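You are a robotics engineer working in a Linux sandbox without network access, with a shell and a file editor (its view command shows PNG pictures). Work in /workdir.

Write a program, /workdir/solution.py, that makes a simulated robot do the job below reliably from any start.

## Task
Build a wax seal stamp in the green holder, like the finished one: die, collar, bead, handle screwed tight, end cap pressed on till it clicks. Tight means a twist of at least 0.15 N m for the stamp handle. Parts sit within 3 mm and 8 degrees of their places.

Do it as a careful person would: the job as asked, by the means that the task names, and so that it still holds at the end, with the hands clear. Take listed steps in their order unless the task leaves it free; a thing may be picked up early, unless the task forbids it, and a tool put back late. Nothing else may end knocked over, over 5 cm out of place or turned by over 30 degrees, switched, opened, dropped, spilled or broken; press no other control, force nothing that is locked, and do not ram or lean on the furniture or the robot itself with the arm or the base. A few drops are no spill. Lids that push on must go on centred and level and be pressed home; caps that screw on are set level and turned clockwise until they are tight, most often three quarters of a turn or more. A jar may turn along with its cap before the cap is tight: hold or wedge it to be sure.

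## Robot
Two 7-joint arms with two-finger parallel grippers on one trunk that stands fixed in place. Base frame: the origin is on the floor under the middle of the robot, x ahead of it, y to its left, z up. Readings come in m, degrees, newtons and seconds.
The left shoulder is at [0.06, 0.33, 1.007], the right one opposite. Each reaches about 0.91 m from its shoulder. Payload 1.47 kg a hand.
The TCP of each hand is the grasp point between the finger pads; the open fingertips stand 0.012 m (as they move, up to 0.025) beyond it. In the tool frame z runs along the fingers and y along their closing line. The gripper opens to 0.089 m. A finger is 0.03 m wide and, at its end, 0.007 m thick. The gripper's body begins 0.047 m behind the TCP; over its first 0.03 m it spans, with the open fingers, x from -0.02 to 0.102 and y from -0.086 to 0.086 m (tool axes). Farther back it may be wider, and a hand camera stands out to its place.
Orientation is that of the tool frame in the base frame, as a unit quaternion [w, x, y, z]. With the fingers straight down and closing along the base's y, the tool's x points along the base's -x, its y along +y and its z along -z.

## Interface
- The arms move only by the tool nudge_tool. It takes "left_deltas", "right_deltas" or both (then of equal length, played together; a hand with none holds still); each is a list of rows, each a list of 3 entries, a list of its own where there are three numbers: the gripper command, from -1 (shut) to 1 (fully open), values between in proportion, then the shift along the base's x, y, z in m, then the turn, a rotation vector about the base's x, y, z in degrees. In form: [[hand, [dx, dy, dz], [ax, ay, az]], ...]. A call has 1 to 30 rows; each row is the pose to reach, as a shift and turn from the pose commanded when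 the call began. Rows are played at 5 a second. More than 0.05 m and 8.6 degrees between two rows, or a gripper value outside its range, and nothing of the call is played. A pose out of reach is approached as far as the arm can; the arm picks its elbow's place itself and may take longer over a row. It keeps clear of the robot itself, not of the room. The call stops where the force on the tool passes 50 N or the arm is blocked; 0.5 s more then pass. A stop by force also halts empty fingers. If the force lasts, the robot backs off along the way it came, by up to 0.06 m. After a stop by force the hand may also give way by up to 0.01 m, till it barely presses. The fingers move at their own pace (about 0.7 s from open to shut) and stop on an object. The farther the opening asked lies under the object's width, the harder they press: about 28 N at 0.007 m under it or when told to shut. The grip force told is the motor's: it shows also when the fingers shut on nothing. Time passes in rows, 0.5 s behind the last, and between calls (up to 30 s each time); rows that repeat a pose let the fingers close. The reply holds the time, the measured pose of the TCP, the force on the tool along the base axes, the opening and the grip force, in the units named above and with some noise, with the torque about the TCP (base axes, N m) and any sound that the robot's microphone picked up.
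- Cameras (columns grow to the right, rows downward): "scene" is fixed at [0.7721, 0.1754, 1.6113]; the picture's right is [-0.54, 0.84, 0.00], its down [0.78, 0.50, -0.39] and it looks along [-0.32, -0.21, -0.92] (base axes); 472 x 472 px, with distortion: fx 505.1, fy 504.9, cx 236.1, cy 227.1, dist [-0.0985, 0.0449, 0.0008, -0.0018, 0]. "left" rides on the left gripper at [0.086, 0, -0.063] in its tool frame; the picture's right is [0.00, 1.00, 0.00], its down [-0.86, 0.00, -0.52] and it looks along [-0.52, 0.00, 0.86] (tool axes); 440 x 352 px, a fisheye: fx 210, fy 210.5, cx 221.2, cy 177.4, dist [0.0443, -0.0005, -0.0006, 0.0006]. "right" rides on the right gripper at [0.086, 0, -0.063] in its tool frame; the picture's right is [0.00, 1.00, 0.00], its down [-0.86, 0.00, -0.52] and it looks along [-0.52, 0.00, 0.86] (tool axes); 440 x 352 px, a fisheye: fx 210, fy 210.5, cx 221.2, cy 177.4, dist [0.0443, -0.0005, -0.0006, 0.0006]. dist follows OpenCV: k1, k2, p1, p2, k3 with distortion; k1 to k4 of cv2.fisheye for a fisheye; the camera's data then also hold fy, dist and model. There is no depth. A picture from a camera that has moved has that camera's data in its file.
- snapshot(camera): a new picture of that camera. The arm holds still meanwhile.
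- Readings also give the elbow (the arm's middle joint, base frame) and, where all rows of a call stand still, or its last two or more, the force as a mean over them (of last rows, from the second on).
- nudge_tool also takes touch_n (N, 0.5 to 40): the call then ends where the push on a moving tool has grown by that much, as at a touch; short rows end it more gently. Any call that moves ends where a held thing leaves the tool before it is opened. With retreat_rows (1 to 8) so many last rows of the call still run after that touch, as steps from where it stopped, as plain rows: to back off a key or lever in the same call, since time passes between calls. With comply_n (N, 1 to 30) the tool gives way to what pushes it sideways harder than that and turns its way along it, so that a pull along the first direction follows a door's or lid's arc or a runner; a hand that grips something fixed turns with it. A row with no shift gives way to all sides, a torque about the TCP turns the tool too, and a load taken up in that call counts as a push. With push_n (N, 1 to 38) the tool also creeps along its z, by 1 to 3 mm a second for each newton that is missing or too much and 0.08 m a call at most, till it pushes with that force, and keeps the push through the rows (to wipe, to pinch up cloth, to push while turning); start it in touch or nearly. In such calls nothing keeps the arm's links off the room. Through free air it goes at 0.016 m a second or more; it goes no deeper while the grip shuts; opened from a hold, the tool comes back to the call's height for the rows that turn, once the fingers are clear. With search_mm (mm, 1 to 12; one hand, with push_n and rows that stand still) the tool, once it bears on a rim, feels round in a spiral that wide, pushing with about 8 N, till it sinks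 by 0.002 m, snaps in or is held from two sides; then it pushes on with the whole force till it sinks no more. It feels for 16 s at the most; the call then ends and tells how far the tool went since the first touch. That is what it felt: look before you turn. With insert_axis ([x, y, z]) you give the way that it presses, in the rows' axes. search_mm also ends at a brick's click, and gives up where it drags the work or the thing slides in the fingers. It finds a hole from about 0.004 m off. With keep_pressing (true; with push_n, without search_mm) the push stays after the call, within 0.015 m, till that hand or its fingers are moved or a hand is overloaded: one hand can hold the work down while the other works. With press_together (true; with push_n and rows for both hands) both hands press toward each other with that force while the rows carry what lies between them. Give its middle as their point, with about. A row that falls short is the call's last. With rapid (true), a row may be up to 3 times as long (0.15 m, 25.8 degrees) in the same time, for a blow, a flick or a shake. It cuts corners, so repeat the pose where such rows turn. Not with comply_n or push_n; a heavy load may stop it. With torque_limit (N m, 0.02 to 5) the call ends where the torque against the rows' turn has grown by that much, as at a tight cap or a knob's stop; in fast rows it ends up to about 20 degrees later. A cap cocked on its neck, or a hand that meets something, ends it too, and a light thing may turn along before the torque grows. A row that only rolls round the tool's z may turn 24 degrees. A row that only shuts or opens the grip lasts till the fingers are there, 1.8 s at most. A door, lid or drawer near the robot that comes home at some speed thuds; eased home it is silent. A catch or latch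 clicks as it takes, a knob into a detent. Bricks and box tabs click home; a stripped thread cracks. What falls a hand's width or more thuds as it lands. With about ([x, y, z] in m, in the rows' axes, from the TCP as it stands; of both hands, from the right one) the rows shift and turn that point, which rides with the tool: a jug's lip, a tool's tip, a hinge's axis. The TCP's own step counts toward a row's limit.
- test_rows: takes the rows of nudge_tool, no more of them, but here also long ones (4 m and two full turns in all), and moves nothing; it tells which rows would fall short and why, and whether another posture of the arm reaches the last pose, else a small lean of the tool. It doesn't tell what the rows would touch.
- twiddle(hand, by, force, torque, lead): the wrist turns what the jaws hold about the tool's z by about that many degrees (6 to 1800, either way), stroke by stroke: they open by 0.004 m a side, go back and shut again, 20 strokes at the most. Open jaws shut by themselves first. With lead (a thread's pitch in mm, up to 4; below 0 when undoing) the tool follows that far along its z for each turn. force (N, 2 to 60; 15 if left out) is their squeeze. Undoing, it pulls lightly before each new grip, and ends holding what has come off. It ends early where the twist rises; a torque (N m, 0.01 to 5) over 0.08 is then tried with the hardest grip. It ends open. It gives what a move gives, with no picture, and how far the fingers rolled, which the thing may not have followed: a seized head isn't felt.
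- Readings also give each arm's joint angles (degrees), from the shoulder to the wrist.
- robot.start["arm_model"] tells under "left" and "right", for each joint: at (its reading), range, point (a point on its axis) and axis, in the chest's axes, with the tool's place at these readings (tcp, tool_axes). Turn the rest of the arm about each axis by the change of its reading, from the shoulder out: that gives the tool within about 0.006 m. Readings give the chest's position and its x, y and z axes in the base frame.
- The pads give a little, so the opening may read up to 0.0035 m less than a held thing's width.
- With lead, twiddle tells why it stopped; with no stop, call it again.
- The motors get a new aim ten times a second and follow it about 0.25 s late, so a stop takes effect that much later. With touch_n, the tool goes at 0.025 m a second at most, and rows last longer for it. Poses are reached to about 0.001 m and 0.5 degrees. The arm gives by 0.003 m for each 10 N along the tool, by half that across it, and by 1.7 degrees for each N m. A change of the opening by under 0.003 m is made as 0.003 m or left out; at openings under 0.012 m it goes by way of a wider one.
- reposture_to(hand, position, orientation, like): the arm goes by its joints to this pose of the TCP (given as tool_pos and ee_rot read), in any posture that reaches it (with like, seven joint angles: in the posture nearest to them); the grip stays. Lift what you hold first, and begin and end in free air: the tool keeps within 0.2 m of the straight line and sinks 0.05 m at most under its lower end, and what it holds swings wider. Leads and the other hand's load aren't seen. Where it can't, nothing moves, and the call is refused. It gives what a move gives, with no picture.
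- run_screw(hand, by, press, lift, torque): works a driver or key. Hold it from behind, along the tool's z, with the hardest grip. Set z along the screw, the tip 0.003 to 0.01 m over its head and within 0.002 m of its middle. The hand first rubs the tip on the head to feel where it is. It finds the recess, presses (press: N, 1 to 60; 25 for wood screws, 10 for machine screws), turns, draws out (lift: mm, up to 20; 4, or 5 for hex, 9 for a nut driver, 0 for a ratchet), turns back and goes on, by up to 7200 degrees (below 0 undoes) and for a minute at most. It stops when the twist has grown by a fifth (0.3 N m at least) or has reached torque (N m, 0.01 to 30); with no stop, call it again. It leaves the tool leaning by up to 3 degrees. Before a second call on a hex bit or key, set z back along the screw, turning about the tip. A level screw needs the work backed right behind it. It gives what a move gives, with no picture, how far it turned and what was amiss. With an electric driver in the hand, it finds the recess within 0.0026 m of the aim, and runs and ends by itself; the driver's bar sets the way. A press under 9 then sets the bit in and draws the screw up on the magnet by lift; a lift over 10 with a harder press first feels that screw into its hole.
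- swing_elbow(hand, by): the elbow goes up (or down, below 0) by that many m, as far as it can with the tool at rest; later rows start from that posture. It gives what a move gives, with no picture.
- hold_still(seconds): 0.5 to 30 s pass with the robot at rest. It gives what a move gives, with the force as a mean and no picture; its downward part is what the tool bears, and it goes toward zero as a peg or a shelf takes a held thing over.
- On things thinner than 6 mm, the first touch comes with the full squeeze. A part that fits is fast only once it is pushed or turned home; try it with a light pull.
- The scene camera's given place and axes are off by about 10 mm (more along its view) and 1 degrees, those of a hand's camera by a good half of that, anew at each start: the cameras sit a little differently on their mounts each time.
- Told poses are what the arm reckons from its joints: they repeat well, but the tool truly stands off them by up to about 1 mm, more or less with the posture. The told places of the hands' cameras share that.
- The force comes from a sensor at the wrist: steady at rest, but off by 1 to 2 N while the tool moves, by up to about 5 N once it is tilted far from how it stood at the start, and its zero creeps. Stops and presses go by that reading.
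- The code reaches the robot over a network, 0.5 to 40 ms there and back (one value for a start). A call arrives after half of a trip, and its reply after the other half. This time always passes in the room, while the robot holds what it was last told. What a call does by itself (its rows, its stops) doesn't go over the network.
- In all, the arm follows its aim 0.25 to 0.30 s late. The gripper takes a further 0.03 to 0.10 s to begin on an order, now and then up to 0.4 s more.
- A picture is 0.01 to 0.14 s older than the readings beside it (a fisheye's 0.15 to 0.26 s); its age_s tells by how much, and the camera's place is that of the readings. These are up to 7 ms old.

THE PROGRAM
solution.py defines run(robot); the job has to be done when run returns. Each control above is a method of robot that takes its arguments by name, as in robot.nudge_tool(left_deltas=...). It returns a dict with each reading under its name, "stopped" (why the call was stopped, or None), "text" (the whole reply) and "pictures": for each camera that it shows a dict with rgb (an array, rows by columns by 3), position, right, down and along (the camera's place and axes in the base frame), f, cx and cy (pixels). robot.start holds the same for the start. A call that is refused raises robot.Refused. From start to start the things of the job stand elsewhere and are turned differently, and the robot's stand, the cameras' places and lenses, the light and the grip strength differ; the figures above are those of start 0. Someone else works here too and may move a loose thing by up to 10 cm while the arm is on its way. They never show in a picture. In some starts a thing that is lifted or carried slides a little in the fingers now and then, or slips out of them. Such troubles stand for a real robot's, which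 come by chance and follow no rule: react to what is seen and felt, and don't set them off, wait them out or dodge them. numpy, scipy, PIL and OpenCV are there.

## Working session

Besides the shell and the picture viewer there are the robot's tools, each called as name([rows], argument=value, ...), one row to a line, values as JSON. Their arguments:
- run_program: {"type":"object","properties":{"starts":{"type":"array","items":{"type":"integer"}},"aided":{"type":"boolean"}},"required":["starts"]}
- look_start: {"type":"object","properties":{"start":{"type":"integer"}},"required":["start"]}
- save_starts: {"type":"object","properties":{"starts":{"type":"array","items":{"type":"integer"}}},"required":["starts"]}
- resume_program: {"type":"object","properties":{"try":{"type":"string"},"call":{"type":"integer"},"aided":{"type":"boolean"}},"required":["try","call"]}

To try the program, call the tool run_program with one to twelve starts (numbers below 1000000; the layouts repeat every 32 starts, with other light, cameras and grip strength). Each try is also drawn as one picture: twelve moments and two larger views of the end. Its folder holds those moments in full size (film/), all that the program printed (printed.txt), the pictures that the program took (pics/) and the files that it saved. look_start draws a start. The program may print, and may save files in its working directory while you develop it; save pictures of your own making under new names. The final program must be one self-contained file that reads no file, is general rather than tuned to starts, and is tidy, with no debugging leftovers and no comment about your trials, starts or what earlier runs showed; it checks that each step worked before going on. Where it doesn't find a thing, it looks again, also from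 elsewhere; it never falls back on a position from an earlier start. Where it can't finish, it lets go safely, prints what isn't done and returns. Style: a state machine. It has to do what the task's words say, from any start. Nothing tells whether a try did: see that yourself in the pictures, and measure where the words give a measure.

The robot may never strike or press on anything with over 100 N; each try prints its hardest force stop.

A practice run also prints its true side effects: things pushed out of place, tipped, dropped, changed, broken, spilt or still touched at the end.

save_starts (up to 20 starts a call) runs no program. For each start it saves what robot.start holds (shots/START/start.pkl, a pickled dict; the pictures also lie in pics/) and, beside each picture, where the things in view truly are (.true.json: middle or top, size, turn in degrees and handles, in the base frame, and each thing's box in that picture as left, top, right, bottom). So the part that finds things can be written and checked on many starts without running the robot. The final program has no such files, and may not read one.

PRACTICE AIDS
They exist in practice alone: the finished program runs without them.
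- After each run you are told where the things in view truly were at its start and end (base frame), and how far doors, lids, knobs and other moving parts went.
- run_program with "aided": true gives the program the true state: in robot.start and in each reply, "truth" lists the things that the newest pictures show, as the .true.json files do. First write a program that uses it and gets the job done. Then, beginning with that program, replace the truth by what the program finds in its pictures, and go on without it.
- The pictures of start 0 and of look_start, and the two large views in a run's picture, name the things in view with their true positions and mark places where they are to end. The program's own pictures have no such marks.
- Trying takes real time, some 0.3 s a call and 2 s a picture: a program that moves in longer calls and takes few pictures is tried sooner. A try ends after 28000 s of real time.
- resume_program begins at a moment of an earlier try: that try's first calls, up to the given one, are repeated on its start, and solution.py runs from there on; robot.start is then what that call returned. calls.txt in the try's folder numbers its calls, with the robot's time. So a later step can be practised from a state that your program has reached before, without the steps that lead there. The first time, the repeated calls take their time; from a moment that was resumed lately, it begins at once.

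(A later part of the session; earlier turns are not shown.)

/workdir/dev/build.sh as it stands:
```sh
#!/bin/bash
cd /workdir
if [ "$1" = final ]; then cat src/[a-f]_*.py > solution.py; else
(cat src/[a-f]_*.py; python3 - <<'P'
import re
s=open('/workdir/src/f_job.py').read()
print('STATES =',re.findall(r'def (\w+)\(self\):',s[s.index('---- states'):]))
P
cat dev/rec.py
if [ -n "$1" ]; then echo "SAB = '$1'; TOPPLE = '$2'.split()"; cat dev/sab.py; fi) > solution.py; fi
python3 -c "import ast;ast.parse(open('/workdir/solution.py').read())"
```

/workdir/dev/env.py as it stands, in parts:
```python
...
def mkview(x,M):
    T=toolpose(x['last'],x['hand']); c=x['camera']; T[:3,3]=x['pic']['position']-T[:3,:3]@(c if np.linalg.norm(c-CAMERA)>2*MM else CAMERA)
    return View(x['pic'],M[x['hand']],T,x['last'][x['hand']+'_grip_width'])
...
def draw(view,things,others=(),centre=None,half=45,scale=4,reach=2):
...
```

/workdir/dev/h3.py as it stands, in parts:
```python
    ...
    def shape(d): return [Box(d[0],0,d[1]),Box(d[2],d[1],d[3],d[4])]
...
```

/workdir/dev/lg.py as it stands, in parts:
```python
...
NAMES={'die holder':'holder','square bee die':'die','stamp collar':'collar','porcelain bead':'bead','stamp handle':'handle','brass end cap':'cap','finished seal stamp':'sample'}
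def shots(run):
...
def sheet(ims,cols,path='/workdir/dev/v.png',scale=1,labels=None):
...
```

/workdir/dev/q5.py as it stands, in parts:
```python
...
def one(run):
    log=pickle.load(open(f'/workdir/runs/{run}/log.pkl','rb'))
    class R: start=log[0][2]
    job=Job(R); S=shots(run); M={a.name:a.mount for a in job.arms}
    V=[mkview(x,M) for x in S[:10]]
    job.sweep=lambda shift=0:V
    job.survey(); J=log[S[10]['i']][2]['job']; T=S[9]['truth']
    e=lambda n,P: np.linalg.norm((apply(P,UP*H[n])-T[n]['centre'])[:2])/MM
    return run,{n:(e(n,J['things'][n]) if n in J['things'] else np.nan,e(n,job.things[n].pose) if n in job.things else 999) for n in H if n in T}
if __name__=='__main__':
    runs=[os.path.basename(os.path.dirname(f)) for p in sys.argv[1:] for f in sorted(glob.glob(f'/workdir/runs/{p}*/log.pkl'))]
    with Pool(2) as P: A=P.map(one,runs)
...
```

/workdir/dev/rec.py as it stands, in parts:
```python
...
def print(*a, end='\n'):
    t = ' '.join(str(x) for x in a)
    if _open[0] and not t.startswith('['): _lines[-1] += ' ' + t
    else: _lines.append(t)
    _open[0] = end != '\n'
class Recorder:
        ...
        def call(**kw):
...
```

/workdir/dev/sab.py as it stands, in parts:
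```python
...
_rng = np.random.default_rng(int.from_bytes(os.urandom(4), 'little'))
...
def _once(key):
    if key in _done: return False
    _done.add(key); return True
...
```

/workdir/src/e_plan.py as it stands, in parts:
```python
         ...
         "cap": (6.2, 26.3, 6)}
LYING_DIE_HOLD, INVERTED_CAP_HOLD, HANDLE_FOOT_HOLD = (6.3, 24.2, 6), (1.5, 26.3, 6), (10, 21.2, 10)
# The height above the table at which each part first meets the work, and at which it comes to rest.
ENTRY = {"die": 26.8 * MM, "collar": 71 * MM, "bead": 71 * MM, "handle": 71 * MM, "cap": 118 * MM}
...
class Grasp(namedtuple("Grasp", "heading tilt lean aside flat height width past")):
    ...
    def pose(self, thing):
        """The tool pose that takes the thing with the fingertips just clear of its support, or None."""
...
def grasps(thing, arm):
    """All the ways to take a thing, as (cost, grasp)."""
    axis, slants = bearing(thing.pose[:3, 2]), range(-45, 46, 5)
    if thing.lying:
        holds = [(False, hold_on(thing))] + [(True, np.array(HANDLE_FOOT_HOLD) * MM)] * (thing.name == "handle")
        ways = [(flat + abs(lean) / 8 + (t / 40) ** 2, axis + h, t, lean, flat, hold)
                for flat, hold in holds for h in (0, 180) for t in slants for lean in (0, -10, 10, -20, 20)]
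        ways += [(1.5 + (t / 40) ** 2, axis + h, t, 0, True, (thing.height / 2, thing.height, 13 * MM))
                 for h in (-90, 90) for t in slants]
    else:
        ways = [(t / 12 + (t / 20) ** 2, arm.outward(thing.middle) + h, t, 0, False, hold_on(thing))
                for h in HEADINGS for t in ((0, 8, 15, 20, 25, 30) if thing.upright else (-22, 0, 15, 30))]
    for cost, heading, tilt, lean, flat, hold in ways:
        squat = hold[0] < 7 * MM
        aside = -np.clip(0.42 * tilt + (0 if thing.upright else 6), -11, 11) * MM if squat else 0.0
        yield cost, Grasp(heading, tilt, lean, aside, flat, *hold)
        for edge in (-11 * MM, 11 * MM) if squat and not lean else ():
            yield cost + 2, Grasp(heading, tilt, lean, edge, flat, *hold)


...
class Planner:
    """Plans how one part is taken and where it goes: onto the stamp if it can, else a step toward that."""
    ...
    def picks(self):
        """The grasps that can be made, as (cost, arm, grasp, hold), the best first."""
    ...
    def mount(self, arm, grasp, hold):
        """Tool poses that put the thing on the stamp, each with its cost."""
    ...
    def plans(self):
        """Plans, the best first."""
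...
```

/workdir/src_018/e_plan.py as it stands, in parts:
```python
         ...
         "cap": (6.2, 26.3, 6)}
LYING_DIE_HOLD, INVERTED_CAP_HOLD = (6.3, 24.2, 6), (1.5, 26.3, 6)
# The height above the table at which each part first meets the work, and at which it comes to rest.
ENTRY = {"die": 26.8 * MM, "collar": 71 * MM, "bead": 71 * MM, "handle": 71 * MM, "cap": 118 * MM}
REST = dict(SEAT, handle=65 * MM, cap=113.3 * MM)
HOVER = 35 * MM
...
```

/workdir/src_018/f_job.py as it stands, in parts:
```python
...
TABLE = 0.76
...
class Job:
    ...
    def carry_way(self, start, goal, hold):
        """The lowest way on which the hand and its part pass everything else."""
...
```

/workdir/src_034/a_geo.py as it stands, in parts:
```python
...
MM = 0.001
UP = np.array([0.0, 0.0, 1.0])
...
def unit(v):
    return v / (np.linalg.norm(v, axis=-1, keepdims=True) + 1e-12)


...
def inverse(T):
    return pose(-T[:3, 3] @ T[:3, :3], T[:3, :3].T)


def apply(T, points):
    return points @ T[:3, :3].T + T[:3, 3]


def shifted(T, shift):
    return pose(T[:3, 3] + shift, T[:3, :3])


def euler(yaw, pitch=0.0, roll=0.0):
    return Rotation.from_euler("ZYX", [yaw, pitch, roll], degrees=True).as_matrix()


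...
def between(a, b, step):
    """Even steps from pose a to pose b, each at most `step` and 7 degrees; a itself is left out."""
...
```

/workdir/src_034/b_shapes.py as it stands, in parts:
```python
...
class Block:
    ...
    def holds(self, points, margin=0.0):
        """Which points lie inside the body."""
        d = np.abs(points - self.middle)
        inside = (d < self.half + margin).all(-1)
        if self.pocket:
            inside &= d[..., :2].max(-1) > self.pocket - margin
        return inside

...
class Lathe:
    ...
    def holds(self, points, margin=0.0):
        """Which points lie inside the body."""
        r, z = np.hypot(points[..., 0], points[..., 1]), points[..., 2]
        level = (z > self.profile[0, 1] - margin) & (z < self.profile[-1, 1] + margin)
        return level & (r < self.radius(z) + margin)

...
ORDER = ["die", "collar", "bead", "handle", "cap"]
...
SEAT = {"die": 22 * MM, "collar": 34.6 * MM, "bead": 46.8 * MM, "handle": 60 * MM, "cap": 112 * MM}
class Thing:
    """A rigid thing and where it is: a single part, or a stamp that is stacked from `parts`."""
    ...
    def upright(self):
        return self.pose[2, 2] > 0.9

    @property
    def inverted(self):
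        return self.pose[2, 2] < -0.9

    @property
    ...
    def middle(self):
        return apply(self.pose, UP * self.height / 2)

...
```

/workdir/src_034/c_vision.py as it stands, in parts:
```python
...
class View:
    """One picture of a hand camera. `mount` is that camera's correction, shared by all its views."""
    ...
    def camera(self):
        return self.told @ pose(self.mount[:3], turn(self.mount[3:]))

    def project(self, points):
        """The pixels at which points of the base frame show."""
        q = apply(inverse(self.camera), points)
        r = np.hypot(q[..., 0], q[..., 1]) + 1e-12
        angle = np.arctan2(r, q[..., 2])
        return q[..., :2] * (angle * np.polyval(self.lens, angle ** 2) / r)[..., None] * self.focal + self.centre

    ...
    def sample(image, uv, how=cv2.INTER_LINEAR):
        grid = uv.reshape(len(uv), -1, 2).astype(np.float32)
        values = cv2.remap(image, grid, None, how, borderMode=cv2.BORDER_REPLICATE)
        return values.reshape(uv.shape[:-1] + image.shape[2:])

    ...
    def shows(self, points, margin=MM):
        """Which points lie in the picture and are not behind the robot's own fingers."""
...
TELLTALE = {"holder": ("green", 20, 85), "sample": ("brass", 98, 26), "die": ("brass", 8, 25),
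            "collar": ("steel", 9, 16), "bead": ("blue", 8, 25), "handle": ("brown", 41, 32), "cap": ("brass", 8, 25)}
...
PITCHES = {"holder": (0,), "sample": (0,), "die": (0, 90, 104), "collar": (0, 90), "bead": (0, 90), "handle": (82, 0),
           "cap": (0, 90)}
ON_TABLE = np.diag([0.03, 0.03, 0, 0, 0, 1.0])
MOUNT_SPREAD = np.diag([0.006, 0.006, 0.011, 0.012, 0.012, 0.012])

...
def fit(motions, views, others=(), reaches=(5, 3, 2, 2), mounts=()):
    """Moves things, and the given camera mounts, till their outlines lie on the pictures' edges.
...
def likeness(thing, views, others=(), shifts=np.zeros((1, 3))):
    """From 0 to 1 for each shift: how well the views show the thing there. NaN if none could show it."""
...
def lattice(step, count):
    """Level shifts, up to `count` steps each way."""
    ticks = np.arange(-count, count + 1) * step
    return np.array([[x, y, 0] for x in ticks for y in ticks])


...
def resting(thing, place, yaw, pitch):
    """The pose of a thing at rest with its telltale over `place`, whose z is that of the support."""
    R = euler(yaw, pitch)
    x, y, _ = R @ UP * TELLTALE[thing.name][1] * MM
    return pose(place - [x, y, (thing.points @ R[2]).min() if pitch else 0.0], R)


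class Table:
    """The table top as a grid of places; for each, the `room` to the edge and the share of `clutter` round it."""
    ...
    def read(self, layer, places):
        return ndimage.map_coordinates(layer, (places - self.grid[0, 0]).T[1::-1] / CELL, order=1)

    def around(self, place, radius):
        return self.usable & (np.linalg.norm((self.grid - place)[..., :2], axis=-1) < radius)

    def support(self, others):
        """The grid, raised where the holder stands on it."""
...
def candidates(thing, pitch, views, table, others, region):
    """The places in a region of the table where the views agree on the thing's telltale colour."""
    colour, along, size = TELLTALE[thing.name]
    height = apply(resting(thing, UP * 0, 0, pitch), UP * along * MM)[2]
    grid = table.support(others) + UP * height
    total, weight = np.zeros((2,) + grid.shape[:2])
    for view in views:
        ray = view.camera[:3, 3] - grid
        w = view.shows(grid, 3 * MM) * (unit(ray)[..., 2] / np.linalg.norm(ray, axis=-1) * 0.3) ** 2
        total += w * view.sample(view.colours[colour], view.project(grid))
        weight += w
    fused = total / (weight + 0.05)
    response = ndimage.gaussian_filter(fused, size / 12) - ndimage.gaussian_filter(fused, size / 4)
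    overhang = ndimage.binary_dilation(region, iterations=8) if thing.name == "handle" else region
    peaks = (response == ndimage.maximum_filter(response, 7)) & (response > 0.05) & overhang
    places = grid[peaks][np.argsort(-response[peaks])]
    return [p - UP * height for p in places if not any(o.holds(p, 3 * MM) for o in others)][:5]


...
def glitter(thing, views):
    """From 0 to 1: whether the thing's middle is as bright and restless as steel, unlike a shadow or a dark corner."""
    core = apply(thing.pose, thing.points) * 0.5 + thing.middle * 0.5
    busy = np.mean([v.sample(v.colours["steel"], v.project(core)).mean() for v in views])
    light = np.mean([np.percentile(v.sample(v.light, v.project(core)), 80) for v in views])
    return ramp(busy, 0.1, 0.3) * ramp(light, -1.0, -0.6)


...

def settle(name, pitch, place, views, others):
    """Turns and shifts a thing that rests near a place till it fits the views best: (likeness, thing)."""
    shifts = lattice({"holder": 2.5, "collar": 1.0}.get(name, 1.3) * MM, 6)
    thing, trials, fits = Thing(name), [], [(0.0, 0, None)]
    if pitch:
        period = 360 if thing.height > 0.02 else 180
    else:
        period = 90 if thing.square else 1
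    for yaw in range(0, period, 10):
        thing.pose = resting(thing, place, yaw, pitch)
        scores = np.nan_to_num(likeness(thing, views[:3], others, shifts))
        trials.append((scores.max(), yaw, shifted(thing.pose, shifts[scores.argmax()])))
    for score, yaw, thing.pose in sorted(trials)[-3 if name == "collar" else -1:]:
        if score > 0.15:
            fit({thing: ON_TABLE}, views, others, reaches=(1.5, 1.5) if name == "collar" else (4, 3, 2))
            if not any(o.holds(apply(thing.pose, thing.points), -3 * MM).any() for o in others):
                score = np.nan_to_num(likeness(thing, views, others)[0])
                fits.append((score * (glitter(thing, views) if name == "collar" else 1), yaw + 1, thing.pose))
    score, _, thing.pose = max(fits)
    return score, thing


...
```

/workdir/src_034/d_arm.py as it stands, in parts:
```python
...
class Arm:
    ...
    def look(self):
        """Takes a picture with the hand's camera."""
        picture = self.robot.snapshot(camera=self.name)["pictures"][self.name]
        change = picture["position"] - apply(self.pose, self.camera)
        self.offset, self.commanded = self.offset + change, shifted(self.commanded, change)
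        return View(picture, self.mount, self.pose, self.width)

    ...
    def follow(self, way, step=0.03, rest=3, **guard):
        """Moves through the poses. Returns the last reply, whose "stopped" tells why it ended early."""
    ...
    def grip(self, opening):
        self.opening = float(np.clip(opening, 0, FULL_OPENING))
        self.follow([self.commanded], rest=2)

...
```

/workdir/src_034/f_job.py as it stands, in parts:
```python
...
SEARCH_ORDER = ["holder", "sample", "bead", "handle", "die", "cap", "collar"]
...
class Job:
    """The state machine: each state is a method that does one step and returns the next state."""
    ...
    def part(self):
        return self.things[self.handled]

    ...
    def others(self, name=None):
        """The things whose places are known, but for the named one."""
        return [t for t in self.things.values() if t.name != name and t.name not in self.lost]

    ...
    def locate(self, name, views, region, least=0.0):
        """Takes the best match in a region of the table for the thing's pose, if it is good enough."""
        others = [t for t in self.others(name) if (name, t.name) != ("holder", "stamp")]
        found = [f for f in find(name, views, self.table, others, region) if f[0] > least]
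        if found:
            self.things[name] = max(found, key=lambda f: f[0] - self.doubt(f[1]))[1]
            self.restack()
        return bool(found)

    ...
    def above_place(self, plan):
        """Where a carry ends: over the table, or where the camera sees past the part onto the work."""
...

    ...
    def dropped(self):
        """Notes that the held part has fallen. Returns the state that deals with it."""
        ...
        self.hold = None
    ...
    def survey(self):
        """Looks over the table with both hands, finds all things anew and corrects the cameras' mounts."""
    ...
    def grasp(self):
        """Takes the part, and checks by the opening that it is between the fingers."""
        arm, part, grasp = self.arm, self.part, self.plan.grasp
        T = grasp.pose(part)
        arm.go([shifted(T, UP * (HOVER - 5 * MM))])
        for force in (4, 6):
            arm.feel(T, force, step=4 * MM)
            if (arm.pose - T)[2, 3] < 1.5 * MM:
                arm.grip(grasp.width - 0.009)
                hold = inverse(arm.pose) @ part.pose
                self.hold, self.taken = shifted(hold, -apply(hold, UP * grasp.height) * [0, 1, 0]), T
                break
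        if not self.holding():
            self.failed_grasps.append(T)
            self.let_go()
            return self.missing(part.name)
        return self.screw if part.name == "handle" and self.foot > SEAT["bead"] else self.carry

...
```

View /workdir/dev/v.png

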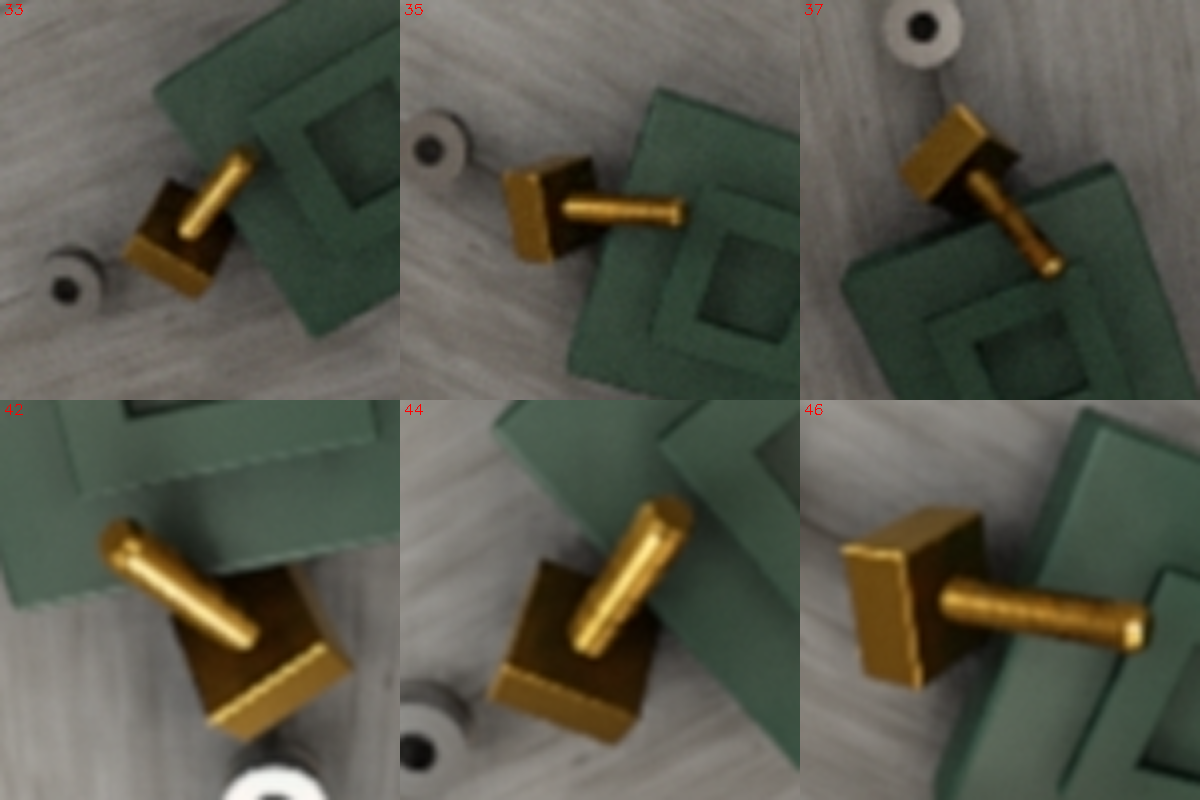

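```bash
cd /workdir/dev; cat sab.py; cat > drops.py <<'E'
import pickle,glob,sys,os,numpy as np
from lg import NAMES
for f in sorted(glob.glob('/workdir/runs/%s*/log.pkl'%(sys.argv[1] if len(sys.argv)>1 else ''))):
    tr=os.path.dirname(f)+'/trace.txt'
    if not os.path.exists(tr) or 'left the fingers' not in open(tr).read(): continue
    log=pickle.load(open(f,'rb')); T={}; L=open(tr).read().split('\n'); ev=[]
    for k,l in enumerate(L):
        if 'left the fingers' in l:
            nx=[m for m in L[k:] if m.startswith('[')]
            if nx: ev.append((int(nx[0][1:].split()[0]),l.split()[1]))
    for i,(n,kw,r) in enumerate(log):
        for t in r.get('truth',[]) or []: T[NAMES.get(t['name'])]=t
        for j,name in ev:
            if i==j+6 and name in T:
                t=T[name]; h=T['holder']; d=np.subtract(t['centre'],h['centre'])[:2]; a=np.radians(h['yaw']); q=np.abs([d@[np.cos(a),np.sin(a)],d@[-np.sin(a),np.cos(a)]]).max()
                print(f.split('/')[-2],name,'tilt',t['tilt'],'z',t['centre'][2],'holder dist %.0f'%(q*1e3))
E
python3 drops.py | sort -k2,2 -k9n
```

```text
# ---- dev only: stage faults to exercise the recoveries
import os
_rng = np.random.default_rng(int.from_bytes(os.urandom(4), 'little'))
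_done = set()
def _once(key):
    if key in _done: return False
    _done.add(key); return True
_carry0, _choose0, _press0, _tighten0 = Job.carry, Job.choose, Job.press, Job.tighten
def _carry(self):
    if 'drop' in SAB and self.plan.place is not self.taken and _rng.random() < 0.8 and _once(('drop', self.handled)):
        self.state_name = 'carry'; arm = self.arm
        way = Planner(self, self.part).carry_way(arm, self.plan.grasp, self.hold, arm.commanded, self.above_place(self.plan))
        way = way[:-1:2] + way[-2:]; k = int(_rng.integers(1, len(way)))
        poses = []; here = arm.commanded
        for T in way: poses += between(here, T, 0.036); here = T
        poses = (poses + [here] * 6)[:30]; k = min(k, len(poses) - 7)
        rows = arm.rows(poses)
        for r in rows[arm.name + '_deltas'][k:k + 3]: r[0] += 0.4
        arm.call('nudge_tool', poses[-1], **rows)
        print('[%d] SAB-drop' % (len(self.robot.log) - 1)); t = self.robot.truth[self.handled]; print('   fell', self.handled, k, len(way), t['centre'], t['tilt'])
        if not self.holding(): return self.dropped()
    if 'holder' in SAB and self.plan.aim == 'mount' and len(self.built) == SAB_AT and _once('holder'):
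        print('[%d] SAB-holder' % (len(self.robot.log) - 1))
        d = euler(_rng.uniform(0, 360))[:, 0] * 0.06
        self.things['holder'].pose = shifted(self.things['holder'].pose, d); self.restack(); self.plan = self.plan._replace(place=self.arm.within_reach(shifted(self.plan.place, d), 0.03))
    return _carry0(self)
def _topple(self, name, turn_by, beside=None):
    self.handled = name; self.state_name = 'survey'; part = self.part; P = Planner(self, part); P.free = P.spots()[:8]
    if beside is None:
        picks = []
        for arm in self.arms:
            for h in HEADINGS:
                g = Grasp(arm.outward(part.middle) + h, -28, 0, 0.0 if name == 'die' else 10 * MM, False, *hold_on(part)); T = g.pose(part)
                if T is not None: picks.append((P.strain(arm, g, T, P.all), arm, g, inverse(T) @ part.pose))
        picks = sorted((p for p in picks if p[0] < np.inf), key=lambda p: p[0])
    else: picks = P.picks()
    for cost, arm, grasp, hold in picks[:8]:
        if beside is None:
            opts = sorted(P.on_table(arm, grasp, hold, 60 if name == 'cap' else 52), key=lambda o: o[0])
            if turn_by > 100:
                opts = [(c, placing_pose(hold, apply(T @ hold, UP * 0) + UP * 0.05, hand_angles(T)[0], 88)) for c, T in opts]
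                opts = [o for o in opts if strain(arm, o[1], grasp.opening, P.all) < np.inf]
        else:
            opts = [(0, placing_pose(hold, self.things[beside].pose[:3, 3] + euler(h)[:, 0] * 0.0275, h)) for h in arm.outward(part.middle) + _rng.permutation(np.arange(-80, 81, 40))]
            opts = [o for o in opts if strain(arm, o[1], grasp.opening, P.all) < np.inf and not any(t.holds(apply(o[1] @ hold, part.points), MM).any() for t in self.others(name))]
        plan = next((Plan(arm, grasp, o[1], 'lay') for o in opts[:3] if self.feasible(P, Plan(arm, grasp, o[1], 'lay'))), None)
        if plan: self.plan = plan; break
    else: print('   no topple', name, len(picks)); return
    if self.approach() != self.grasp: self.lost.clear(); return
    if self.grasp() != self.carry or _carry0(self) != self.set_down: self.lost.clear(); return
    self.set_down(); self.lost.clear(); self.arm.look(); t = self.robot.truth[name]; print('   toppled', name, t['centre'], t['tilt'], t['yaw'])
    part.pose = shifted(part.pose, np.array(t['centre']) - part.middle)
def _choose(self):
    if 'topple' in SAB and len(self.built) == (4 if TOPPLE == ['cap'] else 0) and _once('topple'):
        for name in TOPPLE: _topple(self, name, 80)
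        print('[%d] SAB-toppled' % (len(self.robot.log) - 1))
        self.lost = list(TOPPLE); return self.search
    if 'block' in SAB and _once('block'):
        _topple(self, 'bead', 0, 'collar')
        print('[%d] SAB-blocked' % (len(self.robot.log) - 1))
        return self.survey
    return _choose0(self)
def _press(self):
    if 'press' in SAB and _once('press'):
        print('[%d] SAB-nopress' % (len(self.robot.log) - 1)); return self.release
    return _press0(self)
def _tighten(self):
    if 'bind' in SAB and _once('bind'):
        print('[%d] SAB-bind' % (len(self.robot.log) - 1)); self.turned = 400.0
    return _tighten0(self)
Job.carry, Job.choose, Job.press, Job.tighten = _carry, _choose, _press, _tighten
SAB_AT = int(_rng.integers(0, 5))
022_start36 bead tilt 180 z 0.766 holder dist 72
022_start38 bead tilt 0 z 0.766 holder dist 86
022_start34 bead tilt 0 z 0.766 holder dist 97
022_start35 bead tilt 0 z 0.766 holder dist 97
026_start61 cap tilt 0 z 0.766 holder dist 69
033_start161 cap tilt 0 z 0.766 holder dist 80
021_start20 cap tilt 0 z 0.766 holder dist 85
030_start113 cap tilt 0 z 0.766 holder dist 98
037_start218 cap tilt 0 z 0.766 holder dist 100
036_start201 cap tilt 0 z 0.766 holder dist 112
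029_start63 cap tilt 0 z 0.766 holder dist 158
018_start18 cap tilt 0 z 0.766 holder dist 179
029_start916 cap tilt 0 z 0.766 holder dist 203
022_start38 collar tilt 24 z 0.791 holder dist 25
031_start117 collar tilt 0 z 0.766 holder dist 80
035_start194 collar tilt 0 z 0.766 holder dist 87
026_start61 collar tilt 0 z 0.766 holder dist 89
032_start129 collar tilt 0 z 0.766 holder dist 91
026_start61 collar tilt 0 z 0.766 holder dist 99
013_start0 collar tilt 90 z 0.77 holder dist 102
018_start1 collar tilt 90 z 0.77 holder dist 102
022_start34 collar tilt 0 z 0.766 holder dist 102
023_start43 collar tilt 0 z 0.766 holder dist 102
030_start114 collar tilt 0 z 0.766 holder dist 103
030_start114 collar tilt 0 z 0.766 holder dist 104
036_start202 collar tilt 0 z 0.766 holder dist 106
037_start213 collar tilt 0 z 0.766 holder dist 106
023_start43 collar tilt 0 z 0.766 holder dist 163
022_start36 collar tilt 0 z 0.766 holder dist 217
031_start124 collar tilt 0 z 0.766 holder dist 273
037_start207 collar tilt 0 z 0.766 holder dist 276
039_start222 die tilt 54 z 0.784 holder dist 46
018_start1 die tilt 0 z 0.784 holder dist 64
030_start104 die tilt 0 z 0.784 holder dist 64
022_start38 die tilt 0 z 0.784 holder dist 70
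030_start113 die tilt 0 z 0.784 holder dist 81
024_start42 die tilt 0 z 0.784 holder dist 82
021_start30 die tilt 0 z 0.784 holder dist 83
022_start36 die tilt 0 z 0.784 holder dist 86
022_start34 die tilt 104 z 0.769 holder dist 87
031_start124 die tilt 0 z 0.784 holder dist 104
033_start163 die tilt 0 z 0.784 holder dist 164
022_start38 handle tilt 81 z 0.775 holder dist 88
030_start106 handle tilt 81 z 0.775 holder dist 112
015_start1 handle tilt 82 z 0.774 holder dist 137
022_start35 handle tilt 82 z 0.775 holder dist 148
022_start34 handle tilt 81 z 0.775 holder dist 152
022_start36 handle tilt 81 z 0.775 holder dist 152
022_start34 handle tilt 81 z 0.775 holder dist 184
018_start30 handle tilt 81 z 0.015 holder dist 187
017_start0 handle tilt 81 z 0.775 holder dist 201
015_start1 handle tilt 81 z 0.775 holder dist 233
```

```bash
cd /workdir; sed -n '24,75p' runs/038_start225/calls.txt | awk '{printf "%s:%s:%s ", $1, int($2), substr($4,1,4)}'; echo; ls runs/038_start225/pics | grep png | tr '\n' ' '; cd dev; python3 - <<'E'
from lg import *
import glob,os
fs=[f for f in sorted(glob.glob('/workdir/runs/038_start225/pics/*.png')) if 36<=int(os.path.basename(f)[:3])<=64]
sheet([cv2.imread(f)[...,::-1] for f in fs[:9]],3,labels=[os.path.basename(f) for f in fs])
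E
```

```text
24:56:snap 25:86:test 26:90:nudg 27:90:snap 28:92:nudg 29:94:nudg 30:96:nudg 31:99:nudg 32:99:snap 33:100:nudg 34:105:nudg 35:106:nudg 36:109:nudg 37:109:snap 38:110:test 39:115:nudg 40:115:snap 41:119:nudg 42:119:snap 43:122:nudg 44:122:snap 45:126:nudg 46:126:snap 47:132:nudg 48:132:snap 49:136:nudg 50:136:snap 51:142:nudg 52:142:snap 53:146:nudg 54:146:snap 55:150:nudg 56:150:snap 57:150:test 58:155:nudg 59:159:repo 60:163:nudg 61:163:snap 62:167:nudg 63:167:snap 64:172:nudg 65:172:snap 66:177:nudg 67:177:snap 68:181:nudg 69:181:snap 70:202:test 71:207:nudg 72:213:nudg 73:213:snap 74:216:nudg 75:216:snap 
000_left.png 000_right.png 000_scene.png 005_left.png 008_left.png 011_left.png 013_left.png 016_left.png 021_right.png 023_right.png 026_right.png 028_right.png 031_right.png 035_right.png 042_right.png 048_right.png 052_right.png 054_right.png 057_right.png 059_right.png 062_right.png 064_right.png 067_right.png 069_right.png 072_right.png 078_left.png 080_left.png 083_left.png 085_left.png 087_left.png 092_right.png 095_right.png 097_right.png 099_right.png 102_right.png 104_right.png 106_right.png 109_right.png 113_left.png 116_left.png 118_left.png 120_left.png 123_left.png 126_left.png 128_left.png 130_left.png 132_left.png 135_left.png 137_left.png 140_left.png 146_left.png 153_left.png 160_right.png 166_right.png 173_right.png 179_left.png 193_right.png 195_right.png 197_right.png 200_right.png 210_right.png 213_right.png 215_right.png 218_right.png 223_right.png 237_right.png 240_right.png 245_right.png 253_right.png 
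```

```bash
cd /workdir/dev; python3 - <<'E'
from lg import *
import glob,os
fs=[f for f in sorted(glob.glob('/workdir/runs/038_start225/pics/*.png')) if 42<=int(os.path.basename(f)[:3])<=69]
sheet([cv2.imread(f)[...,::-1] for f in fs[:9]],3,labels=[os.path.basename(f) for f in fs])
E
```

```text
(no output)
```

View /workdir/dev/v.png

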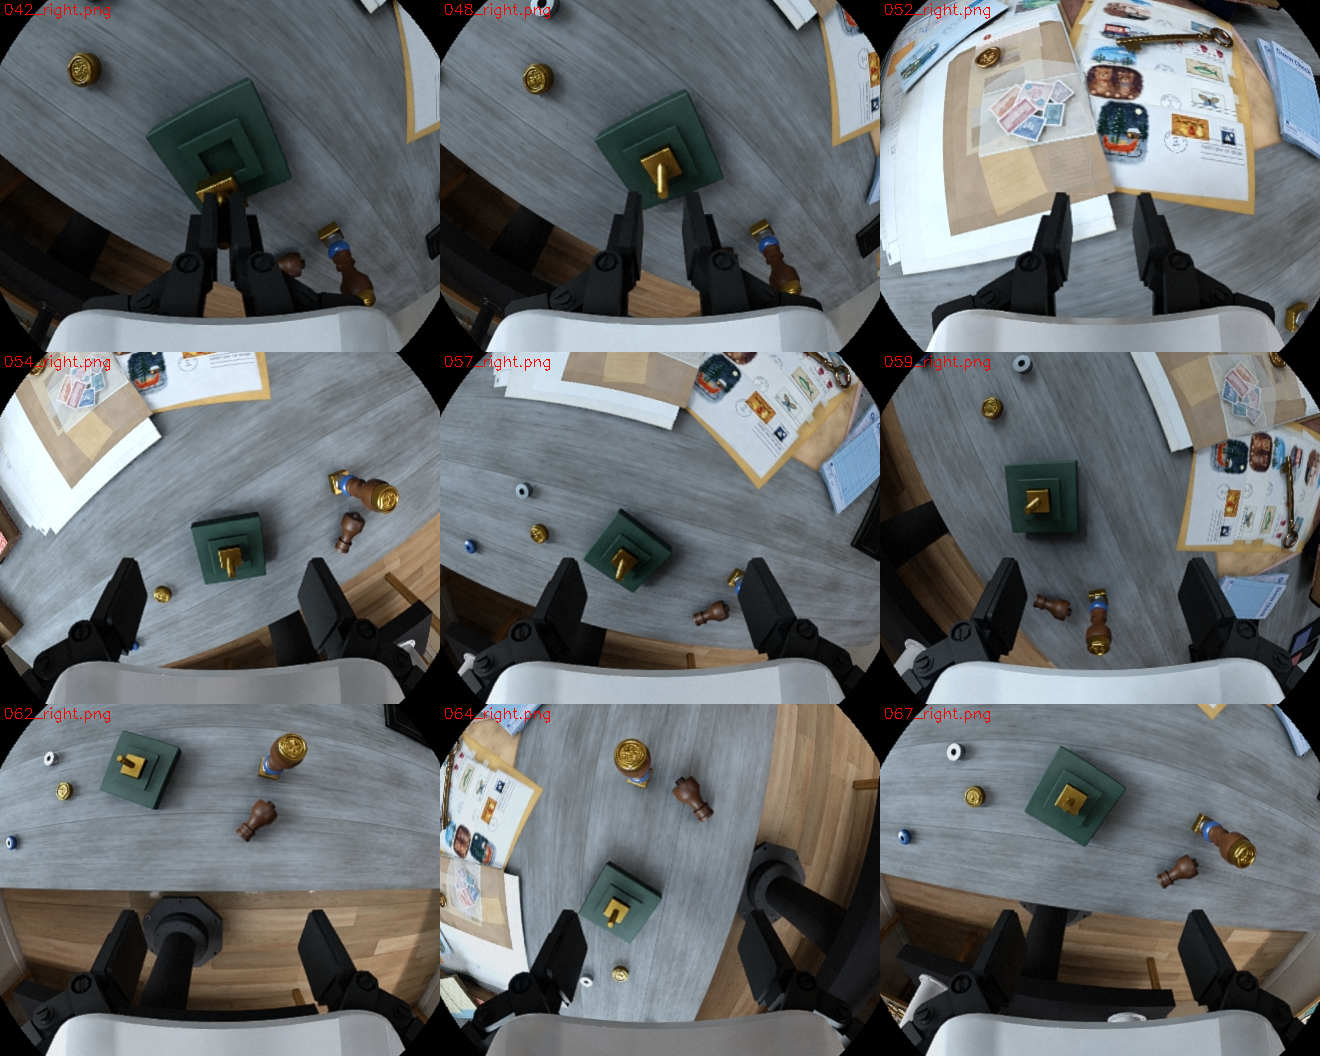

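```bash
cd /workdir/dev; cat > off.py <<'E'
import json,os
from env import *
exec(open('/workdir/src/f_job.py').read())
def offline(run,like):
    """Job and views from the saved pictures of an untraced run; `like` is a traced run on the same start."""
    log=pickle.load(open(f'/workdir/runs/{like}/log.pkl','rb'))
    class R: start=log[0][2]
    job=Job(R); A={a.name:a for a in job.arms}; V={}
    ax=lambda p: np.array([p['right'],p['down'],p['along']],float).T
    Rc={h:A[h].pose[:3,:3].T@ax(R.start['pictures'][h]) for h in A}
    for f in sorted(glob.glob(f'/workdir/runs/{run}/pics/*.png')):
        i,h=os.path.basename(f)[:-4].split('_')
        if h=='scene' or i=='000': continue
        p=json.load(open(f[:-4]+'.json')); p['rgb']=cv2.imread(f)[...,::-1]
        u,_,vt=np.linalg.svd(ax(p)@np.linalg.inv(Rc[h])); Rt=u@vt
        V[int(i)]=View(p,A[h].mount,pose(np.array(p['position'])-Rt@A[h].camera,Rt),0.089)
    return job,V
E
python3 - <<'E'
from off import *
import off
job,V=offline('038_start225','039_start225'); vs=[V[k] for k in sorted(V)[:10]]
job.sweep=lambda s:vs
f0=off.find; c0=off.candidates
def f(name,*a):
    r=f0(name,*a); print(name,[(round(s,2),t.middle.round(3),t.lying) for s,t in r]); return r
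def c(t,p,*a):
    r=c0(t,p,*a)
    if t.name=='collar': print(' cand',p,np.round(r,3).tolist())
    return r
import env
for m in (off,env): m.find=f; m.candidates=c
job.survey(); print({a.name:a.mount*1e3 for a in job.arms})
pickle.dump((job.things,vs,job.table),open('t225.pkl','wb'))
E
```

```text
holder [(np.float64(0.61), array([ 0.7 , -0.09,  0.77]), False)]
sample [(np.float64(0.64), array([ 0.69, -0.26,  0.81]), False)]
bead [(np.float64(0.78), array([0.61, 0.18, 0.77]), False), (np.float64(0.54), array([0.61, 0.18, 0.77]), True)]
handle [(np.float64(0.85), array([ 0.62, -0.25,  0.77]), True), (np.float64(0.43), array([0.8 , 0.48, 0.77]), True)]
die [(np.float64(0.25), array([0.68, 0.03, 0.78]), False), (np.float64(0.79), array([ 0.69, -0.18,  0.78]), False), (np.float64(0.22), array([ 0.71, -0.19,  0.77]), True)]
cap [(np.float64(0.9), array([0.68, 0.03, 0.77]), False), (np.float64(0.42), array([0.68, 0.04, 0.77]), True)]
 cand 0 [[0.847, -0.087, 0.76], [0.847, -0.024, 0.76], [0.796, -0.462, 0.76], [0.847, -0.006, 0.76], [0.847, -0.057, 0.76]]
 cand 90 [[0.796, -0.459, 0.76], [0.847, -0.084, 0.76], [0.847, -0.003, 0.76], [0.847, -0.021, 0.76], [0.847, -0.051, 0.76]]
collar [(np.float64(0.44), array([ 0.85, -0.09,  0.77]), True)]
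{'left': array([ 2.34, -0.84, -1.28, -5.92, -0.32,  0.54]), 'right': array([ -1.11,   7.22,  -0.66, -16.34,   9.44,   0.2 ])}
```

```bash
cd /workdir/dev; cat > q6.py <<'E'
import os
from off import *
from multiprocessing import Pool
def ranks(views,table,things,true):
    out=[]
    for name in ('collar','cap','die','bead'):
        thing=Thing(name); others=[t for n,t in things.items() if SEARCH_ORDER.index(n)<SEARCH_ORDER.index(name)]
        colour, along, size = TELLTALE[name]
        grid = table.support(others) + UP * along*MM
        total, weight = np.zeros((2,) + grid.shape[:2])
        for view in views:
            ray = view.camera[:3, 3] - grid
            w = view.shows(grid, 3 * MM) * (unit(ray)[..., 2] / np.linalg.norm(ray, axis=-1) * 0.3) ** 2
            total += w * view.sample(view.colours[colour], view.project(grid)); weight += w
        fused = total / (weight + 0.05)
        response = ndimage.gaussian_filter(fused, size / 12) - ndimage.gaussian_filter(fused, size / 4)
        peaks = (response == ndimage.maximum_filter(response, 7)) & (response > 0.05) & table.usable
        P,r,c=grid[peaks],response[peaks],table.clutter[peaks]
        k=np.array([not any(o.holds(p,3*MM) for o in others) for p in P]); P,r,c=P[k],r[k],c[k]
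        i=np.linalg.norm((P-true[name])[:,:2],axis=1).argmin()
        out.append([np.linalg.norm((P[i]-true[name])[:2])*1e3,r[i],c[i]]+[(s>s[i]).sum() for s in (r,r*(1-c),r*(1-c)**2)])
    return out
def one(run):
    if run=='x':
        things,V,table=pickle.load(open('t225.pkl','rb')); return run,ranks(V,table,things,dict(collar=[.735,.062,0],cap=[.678,.033,0],die=[.69,-.186,0],bead=[.61,.177,0]))
    log=pickle.load(open(f'/workdir/runs/{run}/log.pkl','rb')); S=shots(run); J=log[S[10]['i']][2]['job']
    V=[mkview(x,J['mounts']) for x in S[:10]]
    return run,ranks(V,Table(V),{n:Thing(n,p) for n,p in J['things'].items()},{n:t['centre'] for n,t in S[9]['truth'].items()})
if __name__=='__main__':
    runs=['x']+[os.path.basename(os.path.dirname(f)) for p in sys.argv[1:] for f in sorted(glob.glob(f'/workdir/runs/{p}*/log.pkl'))]
    with Pool(2) as P: A=P.map(one,runs)
    for k,n in enumerate(('collar','cap','die','bead')):
        R=np.array([a[k] for r,a in A]); print(n,'min',R.min(0),'max',R.max(0),'mean',R.mean(0))
    for r,a in A:
        if a[0][3]>2: print(r,np.round(a[0],2))
E
time python3 q6.py 029 030 031 033 035 036 037 039
```

```text
collar min [0.   0.38 0.   0.   0.   0.  ] max [4.12 0.48 0.15 5.   0.   0.  ] mean [1.59 0.43 0.05 0.78 0.   0.  ]
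cap min [0.   0.61 0.26 0.   0.   0.  ] max [3.61 0.66 0.46 0.   0.   0.  ] mean [1.54 0.64 0.29 0.   0.   0.  ]
die min [0.   0.53 0.28 1.   0.   0.  ] max [6.08 0.65 0.48 1.   1.   1.  ] mean [1.36 0.62 0.34 1.   0.96 0.96]
bead min [0.   0.53 0.22 0.   0.   0.  ] max [4.47 0.65 0.38 0.   0.   0.  ] mean [1.69 0.61 0.27 0.   0.   0.  ]
x [1.41 0.4  0.06 3.   0.   0.  ]
030_start108 [1.   0.44 0.09 4.   0.   0.  ]
030_start113 [1.41 0.39 0.09 4.   0.   0.  ]
031_start118 [2.24 0.42 0.11 4.   0.   0.  ]
036_start199 [1.   0.41 0.15 5.   0.   0.  ]
037_start208 [1.   0.41 0.02 3.   0.   0.  ]
037_start209 [1.41 0.39 0.1  4.   0.   0.  ]
039_start225 [1.41 0.41 0.05 5.   0.   0.  ]
real	2m15.725s
user	4m0.184s
sys	0m9.222s
```

```bash
cd /workdir && python3 - <<'E'
def sub(f,a,b):
    f='src/'+f; s=open(f).read(); assert s.count(a)==1,(f,a,s.count(a)); open(f,'w').write(s.replace(a,b))
sub('b_shapes.py','return self.pose[2, 2] > 0.9\n','return self.pose[2, 2] > 0.99\n')
sub('b_shapes.py','return self.pose[2, 2] < -0.9\n','return self.pose[2, 2] < -0.99\n')
sub('c_vision.py','''ON_TABLE = np.diag([0.03, 0.03, 0, 0, 0, 1.0])
''','''ON_TABLE, ANY_WAY = np.diag([0.03, 0.03, 0, 0, 0, 1.0]), np.diag([0.004, 0.004, 0.004, 0.3, 0.3, 0.3])
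''')
sub('c_vision.py','''    """The places in a region of the table where the views agree on the thing's telltale colour."""''',
'''    """The places in a region of the table where the views agree on the thing's telltale colour, the best first."""''')
sub('c_vision.py','''    places = grid[peaks][np.argsort(-response[peaks])]
''','''    places = grid[peaks][np.argsort(-(response * (1 - table.clutter))[peaks])]
''')
s=open('src/c_vision.py').read(); a=s.index('def settle(')
s=s[:a]+'''def best_fit(thing, starts, shifts, motions, views, others, tries):
    """Tries a thing in many poses and fits the most promising ones to the views: (likeness, thing)."""
    trials, fits, steel = [], [(0.0, -1, starts[0])], thing.name == "collar"
    for k, thing.pose in enumerate(starts):
        scores = np.nan_to_num(likeness(thing, views[:3], others, shifts))
        trials.append((scores.max(), k, shifted(thing.pose, shifts[scores.argmax()])))
    for score, k, thing.pose in sorted(trials)[-tries:]:
        if score > 0.15:
            fit({thing: motions}, views, others, reaches=(1.5, 1.5) if steel else (4, 3, 2))
            if not any(o.holds(apply(thing.pose, thing.points), -3 * MM).any() for o in others):
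                score = np.nan_to_num(likeness(thing, views, others)[0])
                fits.append((score * (glitter(thing, views) if steel else 1), k, thing.pose))
    score, _, thing.pose = max(fits)
    return score, thing


def settle(name, pitch, place, views, others):
    """The best match for a thing that rests on level ground near a place: (likeness, thing)."""
    thing, shifts = Thing(name), lattice({"holder": 2.5, "collar": 1.0}.get(name, 1.3) * MM, 6)
    if pitch:
        period = 360 if thing.height > 0.02 else 180
    else:
        period = 90 if thing.square else 1
    starts = [resting(thing, place, yaw, pitch) for yaw in range(0, period, 10)]
    return best_fit(thing, starts, shifts, ON_TABLE, views, others, 3 if name == "collar" else 1)


def prop(name, place, views, others):
    """The best match for a part that leans on another thing near a place: (likeness, thing)."""
    thing, telltale = Thing(name), UP * TELLTALE[name][1] * MM
    spot = apply(resting(thing, place, 0, PITCHES[name][0]), telltale) + UP * 3 * MM
    turns = [euler(yaw, pitch) for pitch in range(25, 150 if thing.height > 0.02 else 90, 22)
             for yaw in np.arange(0, 360, 15 / np.sin(np.radians(pitch)))]
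    shifts = np.vstack([lattice(1.8 * MM, 4) + UP * z * MM for z in (-4, 0, 4)])
    score, _ = best_fit(thing, [pose(spot - R @ telltale, R) for R in turns], shifts, ANY_WAY, views, others, 4)
    points = apply(thing.pose, thing.points)
    thing.pose = shifted(thing.pose, UP * max(0.0, TABLE - points[:, 2].min()))
    leans = thing.lying and any(o.holds(points, 3 * MM).any() for o in others)
    return leans * (score - 0.1), thing


def find(name, views, table, others, region, fallen):
    """The poses in which a thing may be in a region of the table, as (likeness, thing).

    A part that may have `fallen`, and shows nowhere clearly at rest, is also sought leaning on other things.
    """
    def closest(place):
        showing = [v for v in views if v.shows(place[None] + UP * 0.01, 8 * MM)[0]]
        return sorted(showing, key=lambda v: np.linalg.norm(v.camera[:3, 3] - place))[:5]

    places = [(pitch, place) for pitch in PITCHES[name]
              for place in candidates(Thing(name), pitch, views, table, others, region) if len(closest(place)) > 1]
    found = [settle(name, pitch, place, closest(place), others) for pitch, place in places]
    if fallen and not any(score > 0.8 for score, _ in found):
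        beside = [place for pitch, place in places if pitch == PITCHES[name][0]
                  and any(o.holds(place + UP * 0.01, Thing(name).height + 5 * MM) for o in others)]
        found += [prop(name, place, closest(place), others) for place in beside[:2]]
    return [(score, thing) for score, thing in found if score > (0.35 if name == "collar" else 0.22)]
'''
open('src/c_vision.py','w').write(s)
sub('e_plan.py','''LYING_DIE_HOLD, INVERTED_CAP_HOLD, HANDLE_FOOT_HOLD = (6.3, 24.2, 6), (1.5, 26.3, 6), (10, 21.2, 10)
''','''LYING_DIE_HOLD, INVERTED_CAP_HOLD = (6.3, 24.2, 6), (1.5, 26.3, 6)
# Further holds by which a lying or leaning part can be moved to where there is more room.
SPARE_HOLDS = {"die": [(28, 7.4, 5), (42, 7.4, 5)], "handle": [(10, 21.2, 10), (44.5, 31.6, 7)]}
''')
sub('e_plan.py','''[(True, np.array(HANDLE_FOOT_HOLD) * MM)] * (thing.name == "handle")''','''[(True, np.array(hold) * MM) for hold in SPARE_HOLDS.get(thing.name, [])]''')
sub('e_plan.py','''                 for h in (-90, 90) for t in slants]''','''                 for h in (-90, 90) for t in slants if abs(thing.pose[2, 2]) < 0.3]''')
sub('e_plan.py','''if squat and not lean else ():''','''if (squat or flat) and not lean else ():''')
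sub('f_job.py','''        found = [f for f in find(name, views, self.table, others, region) if f[0] > least]
''','''        fallen = name in ORDER and name in self.things
        found = [f for f in find(name, views, self.table, others, region, fallen) if f[0] > least]
''')
E
cd dev; cat > q7.py <<'E'
from off import *
from al import state,draw
def jobat(run,idx):
    log=pickle.load(open(f'/workdir/runs/{run}/log.pkl','rb'))
    class R: start=log[0][2]
    job=Job(R); S=shots(run); J=log[idx[-1]][2]['job']
    for a in job.arms: a.mount[:]=J['mounts'][a.name]
    M={a.name:a.mount for a in job.arms}
    job.table=Table([mkview(x,M) for x in S[:10]]); job.built=J['built']
    job.things={n:Thing(n,p,J['built'] if n=='stamp' else ORDER) for n,p in J['things'].items()}
    X=[x for x in S if x['i'] in idx]; job.handled=J['handled']
    return job,[mkview(x,M) for x in X],X[-1]['truth']
def trial(run,idx,name=None,radius=0.06,plan=True):
    job,V,T=jobat(run,idx); name=name or job.handled; job.lost=[name]; t=T[name]; c=np.array(t['centre'])
    t0=time.time(); r=find(name,V,job.table,job.others(name),job.table.around(c,radius),True)
    r.sort(key=lambda f:-f[0]); print(run,idx,name,'true tilt',t['tilt'],'%.1fs'%(time.time()-t0),[('%.2f'%s,np.round((h.middle-c)*1e3).tolist(),int(np.degrees(np.arccos(np.clip(h.pose[2,2],-1,1))))) for s,h in r[:3]])
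    if r and plan:
        job.things[name]=r[0][1]; job.lost=[]; t0=time.time(); P=Planner(job,r[0][1]); pk=P.picks(); print('  picks',len(pk),'%.1fs'%(time.time()-t0))
        for k,p in zip(range(3),P.plans()): print('  ',p.arm.name,p.aim,np.round(p.grasp[:3]),np.round(np.array(p.grasp[3:])*1e3,1),'%.1fs'%(time.time()-t0))
    return [draw(v,[h for s,h in r[:1]],job.others(name),centre=c,half=40,scale=4) for v in V]
if __name__=='__main__':
    ims=[]
    for a in sys.argv[1:]:
        run,idx=a.split(':'); ims+=trial(run,eval(idx))
    sheet(ims,3)
E
python3 q7.py 039_start222:33,35,37 039_start222:42,44,46
```

```text
039_start222 (33, 35, 37) die true tilt 54 5.7s [('0.60', [-2.0, -0.0, 1.0], 51), ('0.56', [-11.0, 9.0, 0.0], 0)]
  picks 118 1.0s
   left stand [-50.  40. -20.] [-11.    0.    6.3  24.2   6. ] 1.5s
   left stand [-50.  40. -20.] [-11.    0.    6.3  24.2   6. ] 1.5s
   left stand [-50.  40. -20.] [-11.    0.    6.3  24.2   6. ] 1.5s
039_start222 (42, 44, 46) die true tilt 54 5.3s [('0.81', [-0.0, -1.0, 0.0], 53)]
  picks 77 1.1s
   left lay [-52.  10.   0.] [   0.  1000.    42.     7.4    5. ] 3.7s
   left lay [-52.  15.   0.] [   0.  1000.    42.     7.4    5. ] 3.7s
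   left lay [-52.  20.   0.] [   0.  1000.    42.     7.4    5. ] 3.7s
```

View /workdir/dev/v.png

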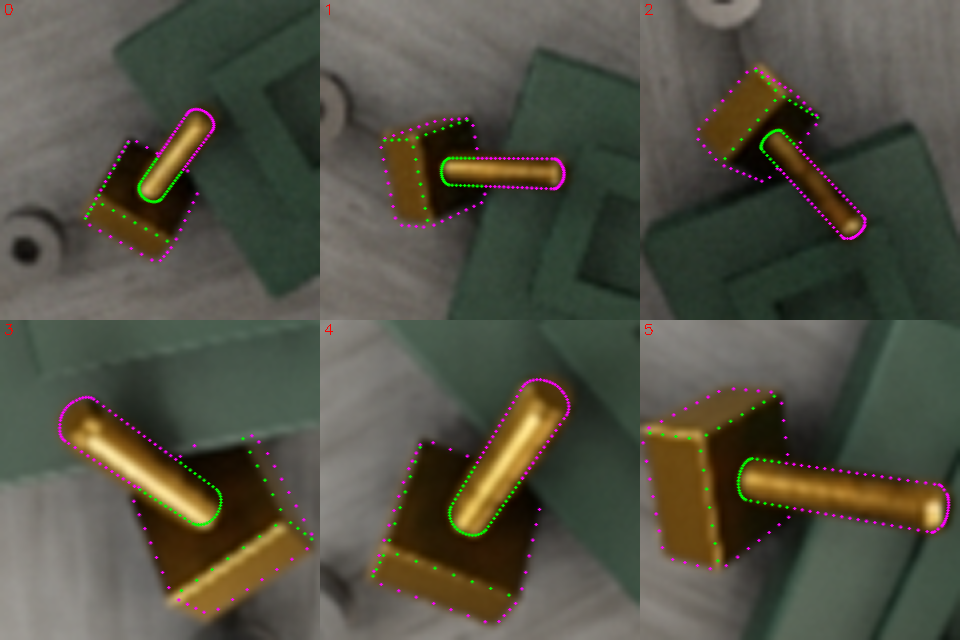

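```bash
cd /workdir && python3 - <<'E'
def sub(f,a,b):
    s=open(f).read(); assert s.count(a)==1,(f,a,s.count(a)); open(f,'w').write(s.replace(a,b))
sub('src/f_job.py','''return self.screw if part.name == "handle" and self.foot > SEAT["bead"] else self.carry''','''return self.screw if part.name == "handle" and part.upright and self.foot > SEAT["bead"] else self.carry''')
sub('dev/sab.py','''    if 'holder' in SAB and''','''    if 'lean' in SAB and self.plan.aim == 'mount' and (not TOPPLE or self.handled in TOPPLE) and _once(('lean', self.handled)):
        self.state_name = 'carry'; arm = self.arm
        way = Planner(self, self.part).carry_way(arm, self.plan.grasp, self.hold, arm.commanded, self.above_place(self.plan))
        fine = [P for a, b in zip(way, way[1:]) for P in between(a, b, 0.002)]; back = inverse(self.things['holder'].pose); want = _rng.uniform(0.036, 0.05) if _rng.random() < 0.7 else _rng.uniform(0.02, 0.036)
        k = int(np.argmin([abs(np.abs((back @ P @ self.hold)[:2, 3]).max() - want) for P in fine]))
        arm.follow(fine[:k:12] + [fine[k]], step=0.036); o = arm.opening; h = self.foot; arm.grip(arm.width + 0.008); arm.hold_still = None; arm.call('hold_still', seconds=1.0); arm.grip(o); arm.look()
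        print('[%d] SAB-lean' % (len(self.robot.log) - 1)); t = self.robot.truth[self.handled]; print('   fell', self.handled, 'from %.0f %.0f' % (want * 1e3, h * 1e3), 'to', np.round(apply(back, np.array(t['centre'])) * 1e3), t['tilt'])
        return self.dropped()
    if 'holder' in SAB and''')
E
sed -i 's/ arm.hold_still = None;//' dev/sab.py; dev/build.sh lean ""
```

```text
(no output)
```

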